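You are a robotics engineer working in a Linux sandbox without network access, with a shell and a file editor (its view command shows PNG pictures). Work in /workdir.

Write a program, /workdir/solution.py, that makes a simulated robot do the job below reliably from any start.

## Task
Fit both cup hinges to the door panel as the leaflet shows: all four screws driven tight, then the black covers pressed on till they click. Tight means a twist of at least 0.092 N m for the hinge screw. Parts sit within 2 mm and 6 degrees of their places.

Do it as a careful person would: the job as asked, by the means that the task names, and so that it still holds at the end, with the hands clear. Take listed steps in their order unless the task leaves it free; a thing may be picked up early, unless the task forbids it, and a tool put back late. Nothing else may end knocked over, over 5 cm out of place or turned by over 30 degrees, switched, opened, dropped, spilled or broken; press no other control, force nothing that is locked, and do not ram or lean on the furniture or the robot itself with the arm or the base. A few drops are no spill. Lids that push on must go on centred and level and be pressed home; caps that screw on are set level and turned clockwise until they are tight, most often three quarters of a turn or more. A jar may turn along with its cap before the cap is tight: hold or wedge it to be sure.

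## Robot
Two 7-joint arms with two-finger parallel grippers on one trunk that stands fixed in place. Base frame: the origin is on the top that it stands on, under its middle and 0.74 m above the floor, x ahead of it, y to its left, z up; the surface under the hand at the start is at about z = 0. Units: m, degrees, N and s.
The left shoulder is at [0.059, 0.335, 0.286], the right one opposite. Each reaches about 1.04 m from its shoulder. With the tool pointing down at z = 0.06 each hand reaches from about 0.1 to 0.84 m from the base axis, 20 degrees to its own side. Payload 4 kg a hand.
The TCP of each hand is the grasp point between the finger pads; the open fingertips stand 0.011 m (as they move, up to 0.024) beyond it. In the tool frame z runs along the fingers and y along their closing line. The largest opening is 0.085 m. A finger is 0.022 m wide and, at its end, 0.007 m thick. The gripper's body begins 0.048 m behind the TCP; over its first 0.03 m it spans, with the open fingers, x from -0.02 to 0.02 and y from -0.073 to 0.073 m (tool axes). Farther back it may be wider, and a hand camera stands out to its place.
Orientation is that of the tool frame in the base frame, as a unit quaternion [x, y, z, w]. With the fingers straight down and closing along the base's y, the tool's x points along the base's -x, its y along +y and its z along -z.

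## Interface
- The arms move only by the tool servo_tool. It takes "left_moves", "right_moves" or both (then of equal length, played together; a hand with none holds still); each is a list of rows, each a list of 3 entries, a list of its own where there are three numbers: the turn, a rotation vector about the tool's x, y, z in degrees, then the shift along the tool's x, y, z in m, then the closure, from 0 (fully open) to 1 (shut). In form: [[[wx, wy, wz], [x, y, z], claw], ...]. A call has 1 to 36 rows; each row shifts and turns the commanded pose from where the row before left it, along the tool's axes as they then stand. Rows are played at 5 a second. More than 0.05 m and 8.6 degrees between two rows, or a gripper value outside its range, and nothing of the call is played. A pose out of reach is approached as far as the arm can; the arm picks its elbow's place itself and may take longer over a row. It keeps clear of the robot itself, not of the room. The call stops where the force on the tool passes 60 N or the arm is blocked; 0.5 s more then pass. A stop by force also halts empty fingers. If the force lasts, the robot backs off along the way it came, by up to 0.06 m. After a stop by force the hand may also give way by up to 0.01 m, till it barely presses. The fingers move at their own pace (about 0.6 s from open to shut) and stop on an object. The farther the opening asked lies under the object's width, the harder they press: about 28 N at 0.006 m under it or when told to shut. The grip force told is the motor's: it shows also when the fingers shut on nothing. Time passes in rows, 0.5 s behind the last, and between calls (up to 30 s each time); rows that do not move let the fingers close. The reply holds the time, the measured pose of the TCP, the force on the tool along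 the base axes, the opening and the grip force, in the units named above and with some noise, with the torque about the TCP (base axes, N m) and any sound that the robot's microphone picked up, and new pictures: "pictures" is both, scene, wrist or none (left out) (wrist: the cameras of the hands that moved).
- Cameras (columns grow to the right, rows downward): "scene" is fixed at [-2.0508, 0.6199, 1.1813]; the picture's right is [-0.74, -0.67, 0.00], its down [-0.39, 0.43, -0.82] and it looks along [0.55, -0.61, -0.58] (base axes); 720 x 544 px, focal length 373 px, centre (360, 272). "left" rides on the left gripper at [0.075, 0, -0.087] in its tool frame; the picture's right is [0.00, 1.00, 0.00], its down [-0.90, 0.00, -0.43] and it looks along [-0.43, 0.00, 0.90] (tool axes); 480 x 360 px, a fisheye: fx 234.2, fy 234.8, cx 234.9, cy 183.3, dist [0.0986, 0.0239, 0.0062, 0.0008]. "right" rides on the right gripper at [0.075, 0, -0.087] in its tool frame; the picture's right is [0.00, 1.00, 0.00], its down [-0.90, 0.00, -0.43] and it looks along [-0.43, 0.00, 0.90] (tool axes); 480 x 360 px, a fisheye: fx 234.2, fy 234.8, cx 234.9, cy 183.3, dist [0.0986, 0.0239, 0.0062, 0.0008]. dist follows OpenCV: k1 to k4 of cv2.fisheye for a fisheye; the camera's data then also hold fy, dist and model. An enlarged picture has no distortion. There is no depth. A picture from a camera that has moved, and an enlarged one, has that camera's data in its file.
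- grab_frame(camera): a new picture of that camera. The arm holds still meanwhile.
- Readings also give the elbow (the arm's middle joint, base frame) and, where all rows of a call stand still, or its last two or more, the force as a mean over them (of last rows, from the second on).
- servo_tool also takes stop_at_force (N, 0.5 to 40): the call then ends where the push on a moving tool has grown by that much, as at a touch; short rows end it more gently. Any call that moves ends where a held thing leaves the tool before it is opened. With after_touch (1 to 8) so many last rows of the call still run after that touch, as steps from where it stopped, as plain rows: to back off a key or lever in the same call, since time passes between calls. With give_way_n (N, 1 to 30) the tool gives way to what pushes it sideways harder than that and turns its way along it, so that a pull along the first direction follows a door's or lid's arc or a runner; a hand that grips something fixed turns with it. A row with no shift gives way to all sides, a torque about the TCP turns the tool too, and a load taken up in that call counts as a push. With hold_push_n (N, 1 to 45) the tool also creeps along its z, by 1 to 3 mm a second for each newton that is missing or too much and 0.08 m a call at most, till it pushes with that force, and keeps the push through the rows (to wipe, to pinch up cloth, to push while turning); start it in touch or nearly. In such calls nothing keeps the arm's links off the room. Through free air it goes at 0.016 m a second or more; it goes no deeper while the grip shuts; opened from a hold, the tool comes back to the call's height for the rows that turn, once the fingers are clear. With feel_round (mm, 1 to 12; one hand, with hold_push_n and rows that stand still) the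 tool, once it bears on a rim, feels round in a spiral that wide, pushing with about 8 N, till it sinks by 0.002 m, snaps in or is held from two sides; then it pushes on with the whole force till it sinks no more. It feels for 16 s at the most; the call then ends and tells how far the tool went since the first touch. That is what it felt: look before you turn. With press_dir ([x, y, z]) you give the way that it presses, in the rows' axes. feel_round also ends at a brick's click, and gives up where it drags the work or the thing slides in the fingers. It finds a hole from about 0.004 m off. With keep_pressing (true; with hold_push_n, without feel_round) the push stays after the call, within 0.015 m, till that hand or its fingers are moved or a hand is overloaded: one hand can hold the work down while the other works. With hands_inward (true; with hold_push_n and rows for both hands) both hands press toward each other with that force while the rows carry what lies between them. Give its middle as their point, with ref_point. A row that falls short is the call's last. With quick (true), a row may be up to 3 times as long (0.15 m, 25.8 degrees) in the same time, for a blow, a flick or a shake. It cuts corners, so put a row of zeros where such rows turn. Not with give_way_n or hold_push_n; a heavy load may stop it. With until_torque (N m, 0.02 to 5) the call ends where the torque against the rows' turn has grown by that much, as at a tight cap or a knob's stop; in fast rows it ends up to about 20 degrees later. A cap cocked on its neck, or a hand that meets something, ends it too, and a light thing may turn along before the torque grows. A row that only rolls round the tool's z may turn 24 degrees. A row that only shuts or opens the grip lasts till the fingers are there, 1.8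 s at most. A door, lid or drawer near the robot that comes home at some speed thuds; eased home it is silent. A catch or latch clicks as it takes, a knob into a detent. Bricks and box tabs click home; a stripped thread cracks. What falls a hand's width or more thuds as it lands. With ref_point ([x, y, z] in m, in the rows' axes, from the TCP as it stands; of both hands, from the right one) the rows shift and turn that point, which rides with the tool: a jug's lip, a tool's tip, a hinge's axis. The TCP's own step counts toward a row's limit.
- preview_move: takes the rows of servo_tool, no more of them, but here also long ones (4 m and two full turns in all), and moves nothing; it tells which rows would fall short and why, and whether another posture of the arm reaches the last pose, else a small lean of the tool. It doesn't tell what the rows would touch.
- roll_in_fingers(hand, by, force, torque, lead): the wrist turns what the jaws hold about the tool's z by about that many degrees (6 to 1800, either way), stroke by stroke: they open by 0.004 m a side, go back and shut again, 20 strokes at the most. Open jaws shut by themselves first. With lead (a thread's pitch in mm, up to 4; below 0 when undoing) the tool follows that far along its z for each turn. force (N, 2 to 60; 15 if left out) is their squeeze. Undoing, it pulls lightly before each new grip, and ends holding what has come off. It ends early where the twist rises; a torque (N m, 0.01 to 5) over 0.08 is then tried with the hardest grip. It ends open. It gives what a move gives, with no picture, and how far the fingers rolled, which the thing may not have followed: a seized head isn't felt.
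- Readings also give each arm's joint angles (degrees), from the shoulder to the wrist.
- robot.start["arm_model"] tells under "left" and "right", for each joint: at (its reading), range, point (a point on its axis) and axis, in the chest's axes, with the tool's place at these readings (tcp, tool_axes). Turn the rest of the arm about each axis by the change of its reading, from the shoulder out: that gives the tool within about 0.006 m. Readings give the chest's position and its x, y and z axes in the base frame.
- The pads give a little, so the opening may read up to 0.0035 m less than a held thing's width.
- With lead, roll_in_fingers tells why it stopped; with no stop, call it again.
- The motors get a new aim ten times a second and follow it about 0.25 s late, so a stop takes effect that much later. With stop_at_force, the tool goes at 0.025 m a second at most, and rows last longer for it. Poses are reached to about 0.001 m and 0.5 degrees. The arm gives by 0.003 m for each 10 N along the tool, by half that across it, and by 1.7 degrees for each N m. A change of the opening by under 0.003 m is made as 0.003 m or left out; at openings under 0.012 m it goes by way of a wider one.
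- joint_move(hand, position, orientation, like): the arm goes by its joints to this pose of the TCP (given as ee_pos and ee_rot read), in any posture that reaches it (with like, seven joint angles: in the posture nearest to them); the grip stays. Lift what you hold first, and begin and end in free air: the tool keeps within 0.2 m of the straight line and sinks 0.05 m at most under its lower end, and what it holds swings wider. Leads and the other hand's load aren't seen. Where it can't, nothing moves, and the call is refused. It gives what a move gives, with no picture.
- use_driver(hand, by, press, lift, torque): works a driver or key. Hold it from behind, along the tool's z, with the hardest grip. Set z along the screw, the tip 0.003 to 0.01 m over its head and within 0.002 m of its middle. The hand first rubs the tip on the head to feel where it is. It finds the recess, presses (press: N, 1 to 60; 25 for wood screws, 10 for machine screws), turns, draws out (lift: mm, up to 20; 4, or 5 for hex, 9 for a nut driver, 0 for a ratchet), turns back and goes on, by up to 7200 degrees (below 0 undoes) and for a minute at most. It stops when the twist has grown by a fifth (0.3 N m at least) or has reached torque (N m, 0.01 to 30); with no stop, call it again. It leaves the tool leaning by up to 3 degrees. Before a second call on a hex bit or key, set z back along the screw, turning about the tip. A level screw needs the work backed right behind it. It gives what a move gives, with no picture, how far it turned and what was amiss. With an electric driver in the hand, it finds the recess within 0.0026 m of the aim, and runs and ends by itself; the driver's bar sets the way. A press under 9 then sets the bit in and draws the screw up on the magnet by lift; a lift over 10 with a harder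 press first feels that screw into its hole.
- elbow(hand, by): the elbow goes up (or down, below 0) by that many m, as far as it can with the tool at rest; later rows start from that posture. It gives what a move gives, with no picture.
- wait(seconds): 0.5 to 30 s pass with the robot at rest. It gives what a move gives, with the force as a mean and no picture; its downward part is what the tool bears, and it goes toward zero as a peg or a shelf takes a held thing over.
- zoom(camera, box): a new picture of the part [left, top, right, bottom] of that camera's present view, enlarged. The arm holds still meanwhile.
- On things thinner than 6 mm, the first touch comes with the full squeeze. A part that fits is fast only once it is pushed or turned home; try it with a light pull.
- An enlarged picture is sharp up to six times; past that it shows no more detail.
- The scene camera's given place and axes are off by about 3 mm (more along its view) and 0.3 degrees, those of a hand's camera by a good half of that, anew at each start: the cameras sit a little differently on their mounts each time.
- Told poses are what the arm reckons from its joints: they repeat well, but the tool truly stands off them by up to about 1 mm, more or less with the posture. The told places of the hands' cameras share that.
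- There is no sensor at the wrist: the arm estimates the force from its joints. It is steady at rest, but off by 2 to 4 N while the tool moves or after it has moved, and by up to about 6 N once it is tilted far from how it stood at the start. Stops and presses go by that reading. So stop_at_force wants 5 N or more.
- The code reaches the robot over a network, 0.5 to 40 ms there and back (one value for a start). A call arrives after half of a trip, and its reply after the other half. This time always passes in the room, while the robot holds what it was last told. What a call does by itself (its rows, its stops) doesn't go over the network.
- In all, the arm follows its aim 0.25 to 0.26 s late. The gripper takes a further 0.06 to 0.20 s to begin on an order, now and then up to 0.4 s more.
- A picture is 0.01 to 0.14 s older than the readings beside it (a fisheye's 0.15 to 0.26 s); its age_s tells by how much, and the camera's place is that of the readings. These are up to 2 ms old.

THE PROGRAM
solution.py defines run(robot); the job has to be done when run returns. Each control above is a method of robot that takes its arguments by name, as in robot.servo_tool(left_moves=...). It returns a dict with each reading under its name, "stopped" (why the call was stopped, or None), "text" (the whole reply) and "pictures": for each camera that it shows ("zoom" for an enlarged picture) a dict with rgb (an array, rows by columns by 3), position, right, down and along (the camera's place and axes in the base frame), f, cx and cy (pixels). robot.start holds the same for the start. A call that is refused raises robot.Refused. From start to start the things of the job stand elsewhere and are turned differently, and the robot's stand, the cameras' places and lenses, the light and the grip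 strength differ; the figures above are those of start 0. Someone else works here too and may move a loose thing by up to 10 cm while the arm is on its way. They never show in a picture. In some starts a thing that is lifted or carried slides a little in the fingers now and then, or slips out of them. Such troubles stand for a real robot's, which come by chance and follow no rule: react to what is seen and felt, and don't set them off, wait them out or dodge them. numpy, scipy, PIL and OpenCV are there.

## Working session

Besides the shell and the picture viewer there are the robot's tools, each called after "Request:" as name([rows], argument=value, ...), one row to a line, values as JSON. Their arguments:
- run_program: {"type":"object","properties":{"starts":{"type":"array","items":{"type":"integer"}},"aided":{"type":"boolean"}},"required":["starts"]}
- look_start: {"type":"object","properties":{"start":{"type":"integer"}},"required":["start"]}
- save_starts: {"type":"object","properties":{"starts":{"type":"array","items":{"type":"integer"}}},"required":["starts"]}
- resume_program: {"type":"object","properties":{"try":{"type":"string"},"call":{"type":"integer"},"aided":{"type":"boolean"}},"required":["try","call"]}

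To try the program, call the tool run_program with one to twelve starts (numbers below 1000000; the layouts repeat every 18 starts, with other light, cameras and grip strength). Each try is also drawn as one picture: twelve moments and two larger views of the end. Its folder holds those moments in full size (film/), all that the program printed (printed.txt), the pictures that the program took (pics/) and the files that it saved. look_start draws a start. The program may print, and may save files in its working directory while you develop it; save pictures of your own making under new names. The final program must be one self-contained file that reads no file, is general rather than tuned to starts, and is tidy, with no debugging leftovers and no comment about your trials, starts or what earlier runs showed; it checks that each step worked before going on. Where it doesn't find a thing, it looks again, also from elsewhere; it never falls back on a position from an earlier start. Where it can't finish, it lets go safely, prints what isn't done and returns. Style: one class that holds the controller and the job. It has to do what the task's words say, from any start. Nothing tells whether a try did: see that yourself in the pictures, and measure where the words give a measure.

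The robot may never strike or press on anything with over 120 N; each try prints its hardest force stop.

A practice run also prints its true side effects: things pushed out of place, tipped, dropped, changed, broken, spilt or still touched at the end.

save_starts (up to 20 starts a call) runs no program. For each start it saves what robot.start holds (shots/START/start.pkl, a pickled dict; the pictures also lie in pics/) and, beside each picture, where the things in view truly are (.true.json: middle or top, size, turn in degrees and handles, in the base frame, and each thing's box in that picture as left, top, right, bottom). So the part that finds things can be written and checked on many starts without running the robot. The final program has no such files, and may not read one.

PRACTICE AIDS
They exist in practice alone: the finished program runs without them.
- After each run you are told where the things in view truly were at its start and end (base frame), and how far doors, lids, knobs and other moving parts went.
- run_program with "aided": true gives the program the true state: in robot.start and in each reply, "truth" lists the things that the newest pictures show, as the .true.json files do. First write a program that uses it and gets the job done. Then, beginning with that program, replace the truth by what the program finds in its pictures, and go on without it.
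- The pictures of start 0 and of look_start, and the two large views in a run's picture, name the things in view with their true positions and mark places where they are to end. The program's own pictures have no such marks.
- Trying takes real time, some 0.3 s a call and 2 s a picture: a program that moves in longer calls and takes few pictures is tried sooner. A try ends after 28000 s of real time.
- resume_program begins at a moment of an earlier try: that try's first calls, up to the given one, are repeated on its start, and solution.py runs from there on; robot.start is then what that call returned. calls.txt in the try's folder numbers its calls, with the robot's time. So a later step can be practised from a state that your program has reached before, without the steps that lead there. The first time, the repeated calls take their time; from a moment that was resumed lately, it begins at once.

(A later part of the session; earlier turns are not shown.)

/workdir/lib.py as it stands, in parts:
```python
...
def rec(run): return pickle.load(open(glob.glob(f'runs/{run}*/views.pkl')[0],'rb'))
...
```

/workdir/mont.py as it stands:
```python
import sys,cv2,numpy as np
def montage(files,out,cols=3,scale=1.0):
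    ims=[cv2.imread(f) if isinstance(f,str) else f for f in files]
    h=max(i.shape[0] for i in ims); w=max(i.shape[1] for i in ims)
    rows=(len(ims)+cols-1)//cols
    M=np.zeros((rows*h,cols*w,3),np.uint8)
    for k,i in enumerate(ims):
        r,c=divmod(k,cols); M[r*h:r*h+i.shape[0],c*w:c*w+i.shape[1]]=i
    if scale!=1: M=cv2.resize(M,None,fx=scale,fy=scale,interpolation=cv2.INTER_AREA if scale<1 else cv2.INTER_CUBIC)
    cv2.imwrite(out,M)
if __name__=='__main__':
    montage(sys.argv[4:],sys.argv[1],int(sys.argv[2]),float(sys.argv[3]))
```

```bash
cd /workdir && cat lib.py dev/s2.py t3.py t5.py t6.py
```

```text
import glob,pickle,time,json,os,sys
for f in sorted(glob.glob('/workdir/src/[a-m]_*.py')): exec(compile(open(f).read(),f,'exec'))
from mont import montage
np.set_printoptions(precision=4,suppress=True,linewidth=170)
def old(run,n): return as_view(pickle.load(open(glob.glob(f'runs/{run}*/v{n:03d}_*.pkl')[0],'rb'))['pic'])
def draw(view,items,scale=2,others=(),text=''):
    im=cv2.resize(view.rgb[...,::-1],None,fx=scale,fy=scale,interpolation=cv2.INTER_CUBIC)
    for k,(m,f) in enumerate(items):
        p,_,_=outline(m,f,view,others)
        for u in (project(view,apply(f,p))+0.5)*scale-0.5:
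            if abs(u).max()<5000: cv2.circle(im,(int(u[0]*16),int(u[1]*16)),12,(0,255,0),-1,cv2.LINE_AA,4)
    cv2.putText(im,text,(3,14),0,0.5,(0,255,255),1)
    return im
def desc(f): return (f[:3,3]*1000).round(2).tolist(), Rotation.from_matrix(f[:3,:3]).as_euler('ZYX',degrees=True).round(1).tolist()
def rec(run): return pickle.load(open(glob.glob(f'runs/{run}*/views.pkl')[0],'rb'))
def ground(v,z,px=(240,240)):
    d=v.frame[:3,:3]@np.array([*((np.array(px)-v.centre)/v.focus),1]); return v.frame[:3,3]+d*(z-v.frame[2,3])/d[2]
def truth(V,name):
    return list({tuple(t['centre']):t for v in V for t in v['truth'] if t['name'].startswith(name)}.values())
import pickle, time
class Survey:
    def __init__(self, robot):
        self.robot, self.state = robot, robot.start
        self.arms = {h: arm_model(robot.start, h) for h in HANDS}
        self.claw = {h: 0.0 for h in HANDS}
        self.lens = {h: as_view(robot.start['pictures'][h]) for h in HANDS}
        self.mount = {h: inverse(self.tool(h)) @ self.lens[h].frame for h in HANDS}
        self.views = []
    def call(self, name, **kw):
        r = getattr(self.robot, name)(**kw)
        if 'left_ee_pos' in r: self.state = r
        return r
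    def tool(self, hand):
        f = np.eye(4); f[:3,:3] = Rotation.from_quat(self.state[hand+'_ee_rot']).as_matrix(); f[:3,3] = self.state[hand+'_ee_pos']; return f
    def joints(self, hand): return np.radians(self.state[hand+'_joint angles'])
    def arc(self, hand, a, b, n):
        c = self.arms[hand].shoulder[:2]; t = np.linspace(0,1,n+1)[1:,None]
        P = a+(b-a)*t
        r=[np.linalg.norm(v[:2]-c) for v in (a,b)]; z=[heading(v[:2]-c) for v in (a,b)]
        rr=r[0]+(r[1]-r[0])*t; zz=np.radians(z[0]+(z[1]-z[0])*t)
        P[:,:2]=c+rr*np.hstack([np.cos(zz),np.sin(zz)]); return P
    def go(self, hand, b):
        a = tool_pose(self.tool(hand)); b = np.array(b, float); arm = self.arms[hand]
        best = None
        for w in (0, 360, -360):
            bb = b.copy(); bb[3] = a[3] + wrap(b[3]-a[3]) + w
            if abs(bb[3]-a[3]) > 360: continue
            n = int(max(np.linalg.norm(bb[:3]-a[:3])/0.035, np.linalg.norm(bb[3:]-a[3:])/7.5))+1
            F = tool_frames(self.arc(hand, a, bb, n))
            q,_,m = follow(arm, self.joints(hand)[None], F[None])
            mar = np.minimum(q-arm.limits[:,0], arm.limits[:,1]-q).min()
            if best is None or mar > best[0]: best = mar, F, q[0,-1]
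        now = self.tool(hand); rows = []
        for f in best[1]:
            d = inverse(now) @ f; now = f
            rows.append([np.degrees(Rotation.from_matrix(d[:3,:3]).as_rotvec()).tolist(), d[:3,3].tolist(), self.claw[hand]])
        for i in range(0, len(rows), 36): r = self.call('servo_tool', **{hand+'_moves': rows[i:i+36]})
        if r['stopped'] or np.linalg.norm(self.tool(hand)[:3,3]-b[:3])>0.008 or best[0]<0.15: print(hand, b.round(2), 'err', round(1000*np.linalg.norm(self.tool(hand)[:3,3]-b[:3]),1), 'J', np.degrees(self.joints(hand)).round(), 'pred err', np.degrees(abs(self.joints(hand)-best[2]).max()).round(), r['stopped'] or '')
    def station(self, hand, az, r, z, pitch):
        p = self.arms[hand].shoulder*[1,1,0] + r*direction(az)
        self.go(hand, [p[0], p[1], z, az+180, pitch])
    def keep(self, r, key, hand, tag):
        self.views.append(dict(pic=r['pictures'][key], hand=hand, tag=tag, tool=self.tool(hand), truth=r.get('truth', []), opening=self.state[hand+'_opening']))
    def grab(self, hand, tag='wide'):
        self.keep(self.call('grab_frame', camera=hand), hand, hand, tag)
    def zoom(self, hand, point, half, tag):
        cam = self.tool(hand) @ self.mount[hand]
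        q = apply(inverse(cam), point)
        pts = lens_pixels(self.lens[hand], (q[:2] + half*np.array([[1,0],[-1,0],[0,1],[0,-1]]))/q[2])
        box = [*np.maximum(pts.min(0), 0), *np.minimum(pts.max(0), [480,360])]
        self.keep(self.call('zoom', camera=hand, box=[int(v) for v in box]), 'zoom', hand, tag)


def run(robot):
    s = Survey(robot); t0 = time.time()
    for h in HANDS:
        a = tool_pose(s.tool(h)); a[2] = 0.31; a[0] = min(a[0], 0.48); s.go(h, a)
    for h in HANDS:
        s.go(h, [0.3, 0.62*SIDE[h], 0.3, 90*SIDE[h], 0])
    for h in HANDS:
        k = SIDE[h]
        for x, y in [(0.40,0.67),(0.46,0.41),(0.46,0.15),(0.24,-0.08)]:
            s.go(h, [x, y*k, 0.3, 90*k, 12]); s.grab(h)
            for u in (25,135,245,355):
                for v in (0,95):
                    cam = s.tool(h) @ s.mount[h]
                    d = cam[:3,:3] @ np.array([(u+58-235)/234*1.05, (v+58-183)/234*1.05, 1]); p = cam[:3,3] - d*cam[2,3]/d[2]
                    if -0.05 < p[0] < 0.72 and -0.45 < p[1]: s.keep(s.call('zoom', camera=h, box=[u-8,v,u+108,v+116]), 'zoom', h, 'tile')
        for w in (85, 50, 20):
            s.claw[h] = 1 - w/85
            s.call('servo_tool', **{h+'_moves': [[[0,0,0],[0,0,0],s.claw[h]]]*4})
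            if w == 20: s.zoom(h, apply(s.tool(h), [0.011,0,0.005]), 0.022, 'pad')
            else:
                for sg in (-1,1): s.zoom(h, apply(s.tool(h), [0.011,sg*(w/2000+0.003),0.003 if w==50 else -0.007]), 0.018, 'pad')
        s.claw[h] = 0.0
        s.go(h, [0.3, 0.62*k, 0.3, 90*k, 0])
    pickle.dump(s.views, open('views.pkl', 'wb'))
    print('sim', s.state['time'], 'real', time.time()-t0)
from lib import *
import itertools
from functools import lru_cache
def pad_end(w): return 11+np.sqrt(57.49**2-(w/2-5.5)**2)-44
@lru_cache(None)
def pads(w,t,s,L,r,dw,e=0):
    a=np.radians(np.linspace(0,90,7)); end=pad_end(w)+e
    prof=np.vstack([np.stack([k*(11-r+r*np.cos(a)),end-r+r*np.sin(a)],1) for k in (-1,1)]+[[[11,end-L],[-11,end-L]]])
    out=[]
    for k in (-1,1):
        for y0,y1 in ((0,s),(s,t)):
            out.append(solid(*[(np.array([[x,k*(w/2+dw+y0)],[x,k*(w/2+dw+y1)]]),z) for x,z in prof]))
    return shape(1,*out)
cases=[]
for st in range(36,45):
    V=rec(f'016_start{st}')
    for h in HANDS:
        P=[v for v in V if v['tag']=='pad' and v['hand']==h]
        cases.append([([as_view(v['pic']) for v in g],g[0]['tool'],g[0]['opening']*1000) for g in (P[:2],P[2:4],P[4:])])
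def fit(m,T,vs):
    sc=agreement(m,T,vs,5)
    G=[T@placed(np.array(o)*MM) for o in itertools.product(np.arange(-4,4.1,1),np.arange(-3,3.1,.6),np.arange(-7,7.1,1.4))]
    G.sort(key=sc,reverse=True)
    return max([refine(m,g,vs,'xyz',T) for g in G[:4]],key=lambda a:a[1])
p=dict(t=6.5,s=1.6,L=37.5,r=4.67,dw=0)
F=[[fit(pads(round(w,1),**p),T,vs)[0] for vs,T,w in c] for c in cases[::3]]
def total(p):
    m=[[refine(pads(round(w,1),**p),f,vs,'xyz',T,blurs=(2,1)) for (vs,T,w),f in zip(c,fs)] for c,fs in list(zip(cases[::3],F))]
    return np.mean([[a[1] for a in r] for r in m])
best=total(p);print(best)
for rd in range(3):
    for k,s in dict(t=.2,s=.15,dw=.15,L=.4,r=.6).items():
        for sg in (1,-1):
            ok=False
            while True:
                q=dict(p);q[k]=round(q[k]+sg*s/(rd+1),2);t=total(q)
                if t>best+1e-4: best,p,ok=t,q,True
                else: break
            if ok: break
    print(best,p)
R=[[fit(pads(round(w,1),**p),T,vs) for vs,T,w in c] for c in cases]
O=np.array([[(inverse(g[1])@r[0])[:3,3]*1000 for g,r in zip(c,rr)] for c,rr in zip(cases,R)])
for o,rr in zip(O,R): print(o.round(2).tolist(),[round(float(r[1]),2) for r in rr])
print(np.mean(O,0))
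from lib import *
kind=sys.argv[1]
res=[];ims=[];t0=time.time();n=0
for st in range(36,45):
    V=rec(f'016_start{st}'); T=truth(V,{'s':'hinge screw','h':'cup hinge','c':'hinge cover'}[kind]); py=truth(V,'lamin')[0]['centre'][1]
    for i,r in enumerate(V):
        if r['tag']!='tile': continue
        v=as_view(r['pic']); c=ground(v,0)
        if not(-0.4<c[1]-py<0.3 and c[0]<0.62): continue
        n+=1
        if kind=='s':
            hyp=scan(SCREW_OUTLINE,[placed(c+UP*.0044,y,79) for y in range(0,360,15)],v,placed(c+UP*.004),0.13,0.0005,6); m=SCREW_OUTLINE; bl=(1.5,1)
        if kind=='h':
            hyp=scan(HINGE_FOOT,[placed(c,y) for y in range(0,360,6)],v,placed(c+UP*.013),0.13,0.001,5); m=HINGE; bl=(2,1)
        if kind=='c':
            hyp=scan(COVER,[placed(c,y) for y in range(0,180,5)],v,placed(c+UP*.008),0.13,0.001,5); m=COVER; bl=(2,1)
        rs=[(refine(m,f,[v],blurs=bl),s) for s,f in hyp]
        lim={'s':.008,'h':.006,'c':.006}[kind]
        for t in T:
            u=project(v,np.array([*t['centre'][:2],0.005]))
            if in_picture(v,u,25 if kind=='s' else 70):
                g=[(b,s) for (f,b),s in rs if np.linalg.norm(f[:2,3]-t['centre'][:2])<lim]
                b,s=max(g,default=(0,0)); res.append((1,b,s,cv2.getRectSubPix(v.rgb,(60,60) if kind=='s' else (200,200),tuple(map(float,u)))))
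        for (f,b),s in rs:
            if min(np.linalg.norm(f[:2,3]-t['centre'][:2]) for t in T)>(0.015 if kind=='s' else .04):
                u=project(v,f[:3,3]); res.append((0,b,s,cv2.getRectSubPix(v.rgb,(60,60) if kind=='s' else (200,200),tuple(map(float,u)))))
print('time/tile',(time.time()-t0)/n,n)
P=sorted([r for r in res if r[0]],key=lambda r:r[1]);N=sorted([r for r in res if not r[0]],key=lambda r:-r[1])
print('true',len(P),np.round([r[1] for r in P],2).tolist()[::2]);print('false',np.round([r[1] for r in N[:60]],2).tolist()[::2])
for r in P[:20]+N[:20]:
    im=cv2.resize(r[3][...,::-1],(130,130),interpolation=cv2.INTER_CUBIC);cv2.putText(im,'%.2f %.2f'%r[1:3],(2,12),0,.45,(0,255,255),1);ims.append(im)
montage(ims,f'pics/m_{kind}.png',10)
from lib import *
TOP=shape(4,line(rectangle(105,70),70),line(rectangle(40,40),226),*[sheet(40,(20*k,94),(20*k,224)) for k in (-1,1)])
SB=shape(4,line(rectangle(40,136),16))
ims=[]
for st in range(36,45)[int(sys.argv[1])::2]:
    V=rec(f'016_start{st}'); W=[as_view(r['pic']) for r in V if r['tag']=='wide']
    for v in W: v.rgb=v.rgb[:205]
    t=time.time(); out=[]
    for v in W:
        c=ground(v,.018,(235,100))
        out+=[(s,f,v) for s,f in scan(PANEL,[placed(c*[1,1,0],y) for y in range(-40,41,4)],v,placed(c),0.3,0.003,2)]
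    out.sort(key=lambda a:-a[0]); r=[refine(PANEL,f,[v],blurs=(2,1)) for s,f,v in out[:5]]
    f,s=max(r,key=lambda a:a[1]); T=truth(V,'lamin')[0]
    print(st,'panel',(f[:2,3]*1000-np.array(T['centre'][:2])*1000).round(),round(heading(f[:3,0])-T['yaw']-90,1),np.round([a[0] for a in out[:5]],2),np.round([a[1] for a in r],2),round(time.time()-t,1))
    x,y=np.meshgrid(np.arange(0.05,.72,.01),f[1,3]+np.arange(-.6,.5,.01)); G=np.dstack([x,y,0*x])
    for name,m,fine,tn,yaws in (('leaf',LEAFLET,LEAFLET,'door hinges',(-3,0,3)),('rack',RACK,RACK,'divider rack',(0,)),('block',TOP,shape(3,prism(rectangle(105,70),0,70),*HANDLE),'tool block',(0,)),('sb',SB,SCREW_BLOCK,'screw block',(-8,0,8))):
        t=time.time(); r=[refine(fine,g,W,blurs=(3,1.5)) for g in sweep(m,W,G,yaws,5)]
        T=truth(V,tn)[0]; print('   ',name,[((g[:2,3]*1000-np.array(T['centre'][:2])*1000).round().astype(int).tolist(),round(float(s),2)) for g,s in r],round(time.time()-t,1))
```

View /workdir/start0/pics/000_scene.png

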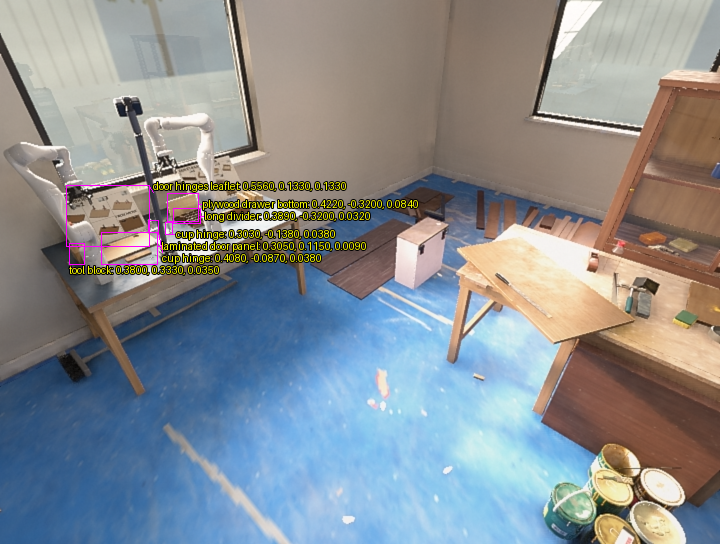

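```bash
cd /workdir && cat lay.py vw.py mont.py show.py && python lay.py && cat dev/base.py && ls runs/016_start36 runs/016_start36/film shots/0 shots/0/pics
```

```text
import json,pickle,numpy as np
from scipy.spatial.transform import Rotation as Rot
def things(s):
    seen={}
    for c in ['scene','left','right']:
        for t in json.load(open(f'shots/{s}/pics/000_{c}.true.json'))['things']:
            seen[(t['name'],tuple(t['centre']))]=t
    return list(seen.values())
if __name__=='__main__':
  for s in range(18):
    d=pickle.load(open(f'shots/{s}/start.pkl','rb'))
    yl=lambda h:np.degrees(np.arctan2(*(-Rot.from_quat(d[h+'_ee_rot']).as_matrix()[[1,0],0])))
    print(s,'L',np.round(d['left_ee_pos'],2),round(yl('left')),np.round(d['left_joint angles']).astype(int),'R',np.round(d['right_ee_pos'],2),round(yl('right')),np.round(d['right_joint angles']).astype(int),'ch',np.round(d['chest position'],3))
    o=''
    for k,n in [('P','laminated'),('H','cup hinge'),('S','hinge screw'),('C','hinge cover'),('D','tool block'),('L','door hinges'),('W','plywood')]:
        o+=' '+k+':'+' '.join('(%d,%d,%d)'%(t['centre'][0]*1000,t['centre'][1]*1000,t.get('yaw',0)) for t in things(s) if t['name'].startswith(n))
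    print('   ',o)
import sys,pickle,glob,cv2,numpy as np
from mont import montage
def views(run): return pickle.load(open(glob.glob(f'runs/{run}*/views.pkl')[0],'rb'))
if __name__=='__main__':
    V=views(sys.argv[1]); montage([np.asarray(v['pic']['rgb'])[...,::-1].copy() for v in V if v['tag']==sys.argv[2]],'pics/m1.png',int(sys.argv[3]),float(sys.argv[4]))
import sys,cv2,numpy as np
def montage(files,out,cols=3,scale=1.0):
    ims=[cv2.imread(f) if isinstance(f,str) else f for f in files]
    h=max(i.shape[0] for i in ims); w=max(i.shape[1] for i in ims)
    rows=(len(ims)+cols-1)//cols
    M=np.zeros((rows*h,cols*w,3),np.uint8)
    for k,i in enumerate(ims):
        r,c=divmod(k,cols); M[r*h:r*h+i.shape[0],c*w:c*w+i.shape[1]]=i
    if scale!=1: M=cv2.resize(M,None,fx=scale,fy=scale,interpolation=cv2.INTER_AREA if scale<1 else cv2.INTER_CUBIC)
    cv2.imwrite(out,M)
if __name__=='__main__':
    montage(sys.argv[4:],sys.argv[1],int(sys.argv[2]),float(sys.argv[3]))
import sys,glob,cv2,os
from mont import montage
runs=sorted(glob.glob('runs/*'),key=os.path.getmtime)
run=[r for r in runs if os.path.basename(r).startswith(sys.argv[1])][-1] if sys.argv[1]!='last' else sorted(runs)[-1]
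f=sorted(glob.glob(run+'/v*.png'))
a=int(sys.argv[2]) if len(sys.argv)>2 else 0
b=int(sys.argv[3]) if len(sys.argv)>3 else 999
cols=int(sys.argv[4]) if len(sys.argv)>4 else 4
sc=float(sys.argv[5]) if len(sys.argv)>5 else 1
ims=[]
for x in f[a:b]:
    i=cv2.imread(x); cv2.putText(i,os.path.basename(x)[:-4],(3,14),0,0.5,(0,255,255),1); ims.append(i)
montage(ims,'pics/m1.png',cols,sc); print(run,len(f))
0 L [0.54 0.21 0.24] 0 [-11  35 -44  80  24  74 146] R [ 0.45 -0.3   0.31] 0 [-45  36 -86  90  36  88 138] ch [ 0.    -0.     0.286]
     P:(305,115,-90) H:(303,-138,154) (408,-87,-86) S:(79,67,-77) (193,-195,51) (107,-22,76) (91,38,84) C:(98,-130,176) (490,-203,146) D:(380,333,0) L:(556,133,-92) W:(422,-320,-90)
1 L [0.46 0.03 0.24] 0 [ 27  30 -16  80   8  71 136] R [ 0.48 -0.43  0.32] 0 [  30   26   67   85  -24   85 -142] ch [-0.    -0.     0.286]
     P:(401,49,-91) H:(108,19,-170) (194,-110,-120) S:(171,201,-62) (289,-130,123) (268,178,-166) (248,-134,-145) C:(375,-200,109) (425,-199,88) D: L:(616,47,-90) W:(472,-370,-90)
2 L [0.42 0.19 0.34] 0 [-25  21 -66  88  19  84 138] R [ 0.5  -0.21  0.27] 0 [-19  32 -56  84  26  78 142] ch [ 0.    -0.     0.286]
     P:(349,68,-89) H:(419,-210,-72) (490,-57,-88) S:(122,-51,157) (100,-17,-173) (143,-182,-69) (168,-76,155) C:(273,-167,10) (124,87,-120) D:(430,283,0) L: W:(472,-370,-90)
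3 L [0.42 0.18 0.34] 0 [ -2  13 -30  88   7  81 151] R [ 0.43 -0.17  0.33] 0 [-10  18 -46  87  13  81 143] ch [-0.     0.     0.286]
     P:(391,69,-99) H:(209,-101,69) (531,-186,-11) S:(253,-166,67) (140,162,138) (131,45,-82) (295,269,50) C:(82,77,-77) (201,-223,-124) D:(430,283,0) L:(629,65,-90) W:(472,-370,-90)
4 L [0.43 0.16 0.32] 0 [  3  16 -28  87   8  79 148] R [ 0.49 -0.24  0.29] 0 [-29  34 -69  85  32  83 139] ch [0.    0.    0.286]
     P:(341,177,-88) H:(85,-130,-148) (203,-132,159) S:(445,-11,73) (168,36,176) (116,84,-178) (209,-82,-155) C:(302,-64,174) (342,-128,19) D: L:(581,108,-88) W:(472,-270,-90)
5 L [0.41 0.47 0.27] 0 [  13   14   44  101  -11   69 -146] R [0.38 0.02 0.26] 0 [ 47  24   0  84   0  72 132] ch [-0.     0.     0.286]
     P:(359,565,-90) H:(357,361,47) (468,302,-101) S:(145,502,146) (294,363,149) (482,426,105) (159,461,79) C:(253,287,-95) (228,362,0) D: L: W:(472,130,-90)
6 L [0.44 0.14 0.32] 0 [  4  18 -31  85  10  80 144] R [ 0.45 -0.3   0.26] 0 [-46  42 -88  97  42  84 132] ch [-0.     0.     0.286]
     P:(355,65,-86) H:(530,-207,61) (427,-214,-16) S:(121,-12,-81) (110,125,150) (257,-143,-20) (371,-123,90) C:(131,-156,28) (340,-204,50) D: L: W:(472,-370,-90)
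7 L [0.38 0.01 0.26] 0 [ 40  22  -8  88   3  71 132] R [ 0.41 -0.36  0.28] 0 [-129  -43  -76  102  -41   91 -123] ch [0.    0.    0.286]
     P:(240,76,-89) H:(156,-174,-87) (309,-145,-133) S:(233,-106,-91) (112,-263,-157) (228,-241,-22) C:(29,-98,32) (378,-167,77) D: L:(529,65,-90) W:(372,-370,-90)
8 L [0.46 0.29 0.27] 0 [134 -50  81  97  49  92 124] R [ 0.44 -0.12  0.31] 0 [  4  22 -36  83  13  80 140] ch [-0.    -0.     0.286]
     P:(297,123,-91) H:(199,-105,-174) (120,-127,-3) S:(279,-91,-80) (93,104,-114) (182,-169,145) (448,-42,23) C:(99,-64,-17) (337,-91,99) D:(380,333,0) L:(579,115,-90) W:(422,-320,-90)
9 L [0.54 0.09 0.27] 0 [ 10  36 -31  68  18  80 140] R [ 0.43 -0.33  0.31] 0 [121 -41  79  98  40  91 135] ch [-0.    -0.     0.286]
     P:(331,83,-90) H:(272,-194,-8) (471,-146,69) S:(178,-122,104) (301,-110,122) (137,2,-150) (205,-209,106) C:(386,-169,3) (118,-60,8) D: L:(625,103,-89) W:(472,-370,-90)
10 L [0.42 0.18 0.34] 0 [ -5  15 -37  86   9  82 148] R [ 0.51 -0.29  0.25] 0 [-30  34 -58  89  29  74 148] ch [ 0.    -0.     0.286]
     P:(386,63,-84) H:(400,-195,-17) (556,-211,119) S:(293,-193,-23) (129,133,-103) (203,-168,28) (150,-45,135) C:(218,-55,-157) (278,-180,-113) D: L: W:(472,-370,-90)
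11 L [0.54 0.05 0.32] 0 [ 20  37 -21  54  12  91 142] R [ 0.5  -0.3   0.27] 0 [-34  32 -61  86  28  78 151] ch [ 0.    -0.     0.286]
     P:(348,57,-83) H:(287,-185,-146) (467,-230,-9) S:(181,-206,165) (167,-94,110) (395,-145,-161) C:(200,-79,-92) (119,-74,-23) D: L:(607,153,-88) W:(472,-370,-90)
12 L [0.44 0.13 0.28] 0 [  4  22 -34  88  13  74 140] R [ 0.49 -0.24  0.31] 0 [-28  31 -66  82  28  85 142] ch [ 0.    -0.     0.286]
     P:(344,69,-91) H:(478,-229,0) (316,-223,77) S:(282,-132,156) (96,116,41) (232,-233,47) (162,-123,-87) C:(213,-162,88) (409,-159,148) D:(430,283,0) L:(613,68,-86) W:(472,-370,-90)
13 L [0.4  0.23 0.34] 0 [-41  32 -94  92  32  91 126] R [ 0.44 -0.14  0.26] 0 [  0  23 -38  92  15  70 139] ch [ 0.    -0.     0.286]
     P:(371,142,-94) H:(189,39,120) (570,-125,-34) S:(196,-30,111) (124,57,-91) (216,-92,155) (139,177,175) C:(121,40,-109) (241,-167,19) D: L: W:(472,-270,-90)
14 L [0.49 0.23 0.31] 0 [-28  34 -70  82  32  86 138] R [ 0.49 -0.23  0.26] 0 [-26  34 -64  88  30  77 139] ch [-0.     0.     0.286]
     P:(359,72,-87) H:(242,-222,-76) (565,-221,-43) S:(128,-64,142) (138,50,154) (182,-51,-169) (216,146,-12) C:(255,-115,5) (386,-171,-175) D: L:(600,122,-89) W:(472,-370,-90)
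15 L [0.45 0.09 0.24] 0 [ 12  26 -30  88  14  69 137] R [ 0.47 -0.27  0.27] 0 [-38  40 -82  92  40  83 133] ch [-0.    -0.     0.286]
     P:(335,107,-86) H:(505,-150,161) (240,-99,1) S:(190,337,-23) (187,-116,95) (115,-79,162) (113,-112,68) C:(73,68,-107) (141,-18,-1) D: L:(576,110,-89) W:(422,-320,-90)
16 L [0.43 0.15 0.35] 0 [ -3  18 -40  82  11  84 144] R [ 0.48 -0.25  0.31] 0 [-28  29 -63  84  26  83 145] ch [-0.    -0.     0.286]
     P:(363,71,-88) H:(166,-131,-156) (445,-140,-95) S:(143,235,94) (138,133,68) (293,-133,47) (323,-244,-87) C:(354,-174,-88) (70,100,-93) D: L: W:(472,-370,-90)
17 L [0.45 0.11 0.31] 0 [  8  23 -33  82  12  79 139] R [ 0.52 -0.34  0.24] 0 [-39  42 -70  87  39  79 147] ch [0.    0.    0.286]
     P:(355,65,-90) H:(344,-209,-94) (409,-146,61) S:(142,149,-104) (218,-85,-170) (232,191,-26) (171,-96,145) C:(289,-150,-1) (96,-109,-109) D: L: W:(472,-370,-90)
import numpy as np, cv2, pickle
from scipy.spatial.transform import Rotation as Rot

DOWN = np.array([[-1.0, 0, 0], [0, 1.0, 0], [0, 0, -1.0]])
def rz(deg): return Rot.from_euler('z', deg, degrees=True).as_matrix()
def ry(deg): return Rot.from_euler('y', deg, degrees=True).as_matrix()
def rx(deg): return Rot.from_euler('x', deg, degrees=True).as_matrix()
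def down(yaw=0.0, pitch=0.0): return rz(yaw) @ ry(pitch) @ DOWN

class Base:
    def __init__(self, robot):
        self.robot = robot
        self.last = robot.start if 'left_ee_pos' in robot.start else robot.wait(seconds=0.5)
        self.claw = {h: 1.0 if self.last[h + '_finger_force'] > 5 else float(np.clip(1 - self.last[h + '_opening'] / 0.085, 0, 1)) for h in ('left', 'right')}
        self.n = 0
        self.log = [('start', {}, {k: v for k, v in self.last.items() if k not in ('pictures', 'text')})]
    def call(self, name, **kw):
        r = getattr(self.robot, name)(**kw)
        if 'left_ee_pos' in r: self.last = r
        self.reply = r
        self.log.append((name, kw, {k: v for k, v in r.items() if k not in ('pictures', 'text')}))
        pickle.dump(self.log, open('log.pkl', 'wb'))
        return r
    def pos(self, h): return np.array(self.last[h + '_ee_pos'], float)
    def rot(self, h): return Rot.from_quat(self.last[h + '_ee_rot']).as_matrix()
    def rows(self, h, p, R, step=0.045, turn=8.0, claw=None):
        p0, R0 = self.pos(h), self.rot(h)
        w = Rot.from_matrix(R0.T @ R).as_rotvec()
        n = max(1, int(np.ceil(max(np.linalg.norm(p - p0) / step, np.degrees(np.linalg.norm(w)) / turn))))
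        out = []
        c = self.claw[h] if claw is None else claw
        for i in range(n):
            Ri = R0 @ Rot.from_rotvec(w * i / n).as_matrix()
            out.append([np.degrees(w / n).tolist(), (Ri.T @ (p - p0) / n).tolist(), c])
        return out
    def move(self, h, p, R=None, step=0.045, claw=None, **kw):
        R = self.rot(h) if R is None else R
        p = np.array(p, float)
        rows = self.rows(h, p, R, step, claw=claw)
        if claw is not None: self.claw[h] = claw
        for i in range(0, len(rows), 36):
            r = self.call('servo_tool', **{h + '_moves': rows[i:i + 36]}, **kw)
            if r['stopped']: break
        e = self.pos(h) - p
        ea = np.degrees(Rot.from_matrix(self.rot(h) @ R.T).as_rotvec())
        if r['stopped'] or np.linalg.norm(e) > 0.003 or np.linalg.norm(ea) > 1.5:
            print('move', h, p.round(4), 'err', (e * 1000).round(1), ea.round(2), 'F', r[h + '_force'], 'stop', (r['stopped'] or '')[:80], 't', r['time'], 'J', r[h + '_joint angles'])
        return r
    def grab(self, cam, tag=''):
        r = self.call('grab_frame', camera=cam)
        self.save(r, r['pictures'][cam], tag or cam)
        return r['pictures'][cam]
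    def zoom(self, cam, box, tag=''):
        r = self.call('zoom', camera=cam, box=[int(b) for b in box])
        self.save(r, r['pictures']['zoom'], tag or 'zoom')
        return r['pictures']['zoom']
    def save(self, r, pic, tag):
        self.n += 1
        name = f'v{self.n:03d}_{tag}'
        cv2.imwrite(name + '.png', np.asarray(pic['rgb'])[..., ::-1])
        pickle.dump({'pic': pic, 'r': {k: v for k, v in r.items() if k != 'pictures'}}, open(name + '.pkl', 'wb'))

    def campose(self, h):
        R, p = self.rot(h), self.pos(h)
        return p + R @ self.cam_p[h], R @ self.cam_R[h]
    def init_cams(self):
        self.cam_p, self.cam_R, self.lens = {}, {}, {}
        for h in ('left', 'right'):
            c = self.robot.start['pictures'].get(h) or self.robot.grab_frame(camera=h)['pictures'][h]
            self.lens[h] = c
            R, p = self.rot(h), self.pos(h)
            self.cam_p[h] = R.T @ (np.array(c['position']) - p)
            self.cam_R[h] = R.T @ np.array([c['right'], c['down'], c['along']]).T
    def fish(self, h, xy):
        c = self.lens[h]
        r = np.hypot(*xy); t = np.arctan(r); k = c['dist']
        td = t * (1 + k[0] * t**2 + k[1] * t**4 + k[2] * t**6 + k[3] * t**8)
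        s = td / max(r, 1e-9)
        return np.array([c['cx'] + c['f'] * xy[0] * s, c['cy'] + c['fy'] * xy[1] * s])
    def look(self, h, point, half, tag=''):
        p, R = self.campose(h)
        q = R.T @ (np.array(point) - p)
        c = q[:2] / q[2]; a = half / q[2]
        pts = np.array([self.fish(h, c + a * np.array(d)) for d in ((1, 0), (-1, 0), (0, 1), (0, -1))])
        lo, hi = pts.min(0), pts.max(0)
        box = [max(0, lo[0]), max(0, lo[1]), min(480, hi[0]), min(360, hi[1])]
        return self.zoom(h, box, tag)
    def view_from(self, h, point, dist, R, off=-10):
        """puts the camera so that the point lies off degrees from its axis"""
        Rc = R @ self.cam_R[h]
        d = Rc @ np.array([0, np.sin(np.radians(off)), np.cos(np.radians(off))])
        return self.move(h, np.array(point) - dist * d - R @ self.cam_p[h], R)

    def settle(self, h, p, R, point=(0, 0, 0), tol=0.0003):
        """brings the tool's point to p"""
        p, point = np.array(p, float), np.array(point, float)
        self.move(h, p - R @ point, R, step=0.02)
        for i in range(10):
            Rn = self.rot(h)
            e = p - self.pos(h) - Rn @ point
            if np.linalg.norm(e[:2]) < tol and abs(e[2]) < 0.0005: break
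            self.nudge(h, 0.6 * e)
        print('settle', i, (e * 1000).round(2), 'J', self.last[h + '_joint angles'])
    def nudge(self, h, d, step=0.02, **kw):
        d = np.array(d, float)
        n = max(1, int(np.ceil(np.linalg.norm(d) / step)))
        return self.call('servo_tool', **{h + '_moves': [[[0, 0, 0], (self.rot(h).T @ d / n).tolist(), self.claw[h]]] * n}, **kw)
    def grip(self, h, width):
        self.claw[h] = float(np.clip(1 - width / 0.085, 0, 1))
        self.call('servo_tool', **{h + '_moves': [[[0, 0, 0], [0, 0, 0], self.claw[h]]] * 2})
        print('grip', width, self.last[h + '_opening'], self.last[h + '_finger_force'])
    def truth(self, name):
        r = self.call('grab_frame', camera='scene')
        print([(t['centre'], t.get('yaw'), t.get('tilt')) for t in r.get('truth', []) if name in t['name']])
    def say(self, h, tag):
        r = self.last
        print(tag, self.pos(h), 'F', r[h + '_force'], 'T', r[h + '_wrist_torque'], 'open', r[h + '_opening'], 'stop', (r['stopped'] or '')[:70], {k: v for k, v in r.items() if 'sound' in k or 'hear' in k})
runs/016_start36:
calls.txt
film
film.png
pics
printed.txt
solution.py
views.pkl

runs/016_start36/film:
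00_0s.png
01_7s.png
02_13s.png
03_18s.png
04_25s.png
05_33s.png
06_33s.png
07_38s.png
08_43s.png
09_48s.png
10_53s.png
11_53s.png

shots/0:
pics
start.pkl

shots/0/pics:
000_left.json
000_left.png
000_left.true.json
000_right.json
000_right.png
000_right.true.json
000_scene.json
000_scene.png
000_scene.true.json
```

```bash
cd /workdir && python - <<'E'
from lib import *
ims=[]
for st in (36,41,43):
    V=rec(f'016_start{st}')
    ims+=[np.asarray(v['pic']['rgb'])[:260,:,::-1].copy() for v in V if v['tag']=='wide']
montage(ims,'pics/m1.png',4,1.0)
V=rec('016_start36')
seen={}
for v in V:
    for t in v['truth']: seen[(t['name'],tuple(t['centre']))]=t
for t in seen.values(): print({k:v for k,v in t.items() if k!='box'})
E
```

```text
{'name': 'laminated door panel', 'centre': [0.305, 0.115, 0.009], 'size': [0.3, 0.2, 0.018], 'yaw': -90.0, 'tilt': 0, 'foot_top_z': [0.0, 0.018]}
{'name': 'cup hinge', 'centre': [0.303, -0.138, 0.038], 'size': [0.06, 0.035, 0.076], 'yaw': 154.0, 'tilt': 0, 'foot_top_z': [0.0, 0.076]}
{'name': 'cup hinge', 'centre': [0.408, -0.087, 0.038], 'size': [0.06, 0.035, 0.076], 'yaw': -86.0, 'tilt': 0, 'foot_top_z': [0.0, 0.076]}
{'name': 'hinge screw', 'centre': [0.193, -0.195, 0.004], 'size': [0.009, 0.009, 0.017], 'yaw': 51.0, 'tilt': 78, 'foot_top_z': [-0.003, 0.01]}
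{'name': 'hinge cover', 'centre': [0.49, -0.203, 0.005], 'size': [0.066, 0.023, 0.01], 'yaw': 146.0, 'tilt': 0, 'foot_top_z': [0.0, 0.011]}
{'name': 'left drawer side', 'centre': [0.331, -0.73, 0.031], 'size': [0.014, 0.152, 0.062], 'yaw': -92.0, 'tilt': 0, 'foot_top_z': [0.0, 0.062]}
{'name': 'oak drawer front', 'centre': [0.189, -0.565, 0.031], 'size': [0.232, 0.062, 0.018], 'yaw': -90.0, 'tilt': 90, 'foot_top_z': [0.0, 0.062]}
{'name': 'dovetailed drawer leaflet', 'centre': [0.589, -0.64, 0.133], 'size': [0.42, 0.193, 0.265], 'yaw': -90.0, 'tilt': 0, 'foot_top_z': [0.0, 0.265]}
{'name': 'electric cross screwdriver', 'centre': [0.38, 0.332, 0.159], 'size': [0.042, 0.042, 0.134], 'yaw': 0.0, 'tilt': 0, 'foot_top_z': [0.092, 0.226]}
{'name': 'plywood drawer bottom', 'centre': [0.422, -0.32, 0.084], 'size': [0.193, 0.143, 0.005], 'yaw': -90.0, 'tilt': 93, 'foot_top_z': [0.012, 0.155]}
{'name': 'way bar (green end pushed in: it drives in; red: o', 'centre': [0.38, 0.327, 0.108], 'moves': 'slides', 'axis': [0.0, -1.0, -0.01], 'now': 0.005, 'shut_open': [-0.005, 0.005]}
{'name': 'short divider', 'centre': [0.317, -0.32, 0.032], 'size': [0.117, 0.005, 0.04], 'yaw': -90.0, 'tilt': 0, 'foot_top_z': [0.012, 0.052]}
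{'name': 'short divider', 'centre': [0.281, -0.32, 0.032], 'size': [0.117, 0.005, 0.04], 'yaw': -90.0, 'tilt': 0, 'foot_top_z': [0.012, 0.052]}
{'name': 'cross screwdriver', 'centre': [0.3, 0.413, 0.015], 'size': [0.204, 0.034, 0.031], 'yaw': 0.0, 'tilt': 0, 'foot_top_z': [0.0, 0.031], 'handles': [[0.243, 0.413, 0.015]]}
{'name': 'short divider', 'centre': [0.245, -0.32, 0.032], 'size': [0.117, 0.005, 0.04], 'yaw': -90.0, 'tilt': 0, 'foot_top_z': [0.012, 0.052]}
{'name': 'long divider', 'centre': [0.353, -0.32, 0.032], 'size': [0.188, 0.005, 0.04], 'yaw': -90.0, 'tilt': 0, 'foot_top_z': [0.012, 0.052]}
{'name': 'hinge screw', 'centre': [0.079, 0.067, 0.004], 'size': [0.009, 0.009, 0.017], 'yaw': -77.0, 'tilt': 78, 'foot_top_z': [-0.003, 0.01]}
{'name': 'hinge screw', 'centre': [0.107, -0.022, 0.003], 'size': [0.009, 0.009, 0.017], 'yaw': 76.0, 'tilt': 79, 'foot_top_z': [-0.004, 0.011]}
{'name': 'hinge screw', 'centre': [0.091, 0.038, 0.003], 'size': [0.009, 0.009, 0.017], 'yaw': 84.0, 'tilt': 79, 'foot_top_z': [-0.004, 0.011]}
{'name': 'hinge cover', 'centre': [0.098, -0.13, 0.005], 'size': [0.066, 0.023, 0.01], 'yaw': 176.0, 'tilt': 0, 'foot_top_z': [0.0, 0.011]}
{'name': 'tool block', 'centre': [0.38, 0.333, 0.035], 'size': [0.105, 0.07, 0.07], 'yaw': 0.0, 'tilt': 0, 'foot_top_z': [0.0, 0.07]}
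{'name': 'door hinges leaflet', 'centre': [0.556, 0.133, 0.133], 'size': [0.42, 0.193, 0.265], 'yaw': -92.0, 'tilt': 0, 'foot_top_z': [0.0, 0.265]}
{'name': 'screw block', 'centre': [0.145, 0.115, 0.008], 'size': [0.136, 0.04, 0.016], 'yaw': -90.0, 'tilt': 0, 'foot_top_z': [0.0, 0.016]}
{'name': 'divider rack', 'centre': [0.335, -0.32, 0.013], 'size': [0.092, 0.216, 0.026], 'yaw': -90.0, 'tilt': 0, 'foot_top_z': [0.0, 0.026]}
{'name': 'long divider', 'centre': [0.389, -0.32, 0.032], 'size': [0.188, 0.005, 0.04], 'yaw': -90.0, 'tilt': 0, 'foot_top_z': [0.012, 0.052]}
{'name': 'electric cross screwdriver shaft', 'centre': [0.38, 0.333, 0.055], 'moves': 'turns', 'axis': [0.0, -0.01, 1.0], 'pivot': [0.38, 0.333, 0.006], 'now': -0.0, 'shut_open': [0.0, 360.0]}
```

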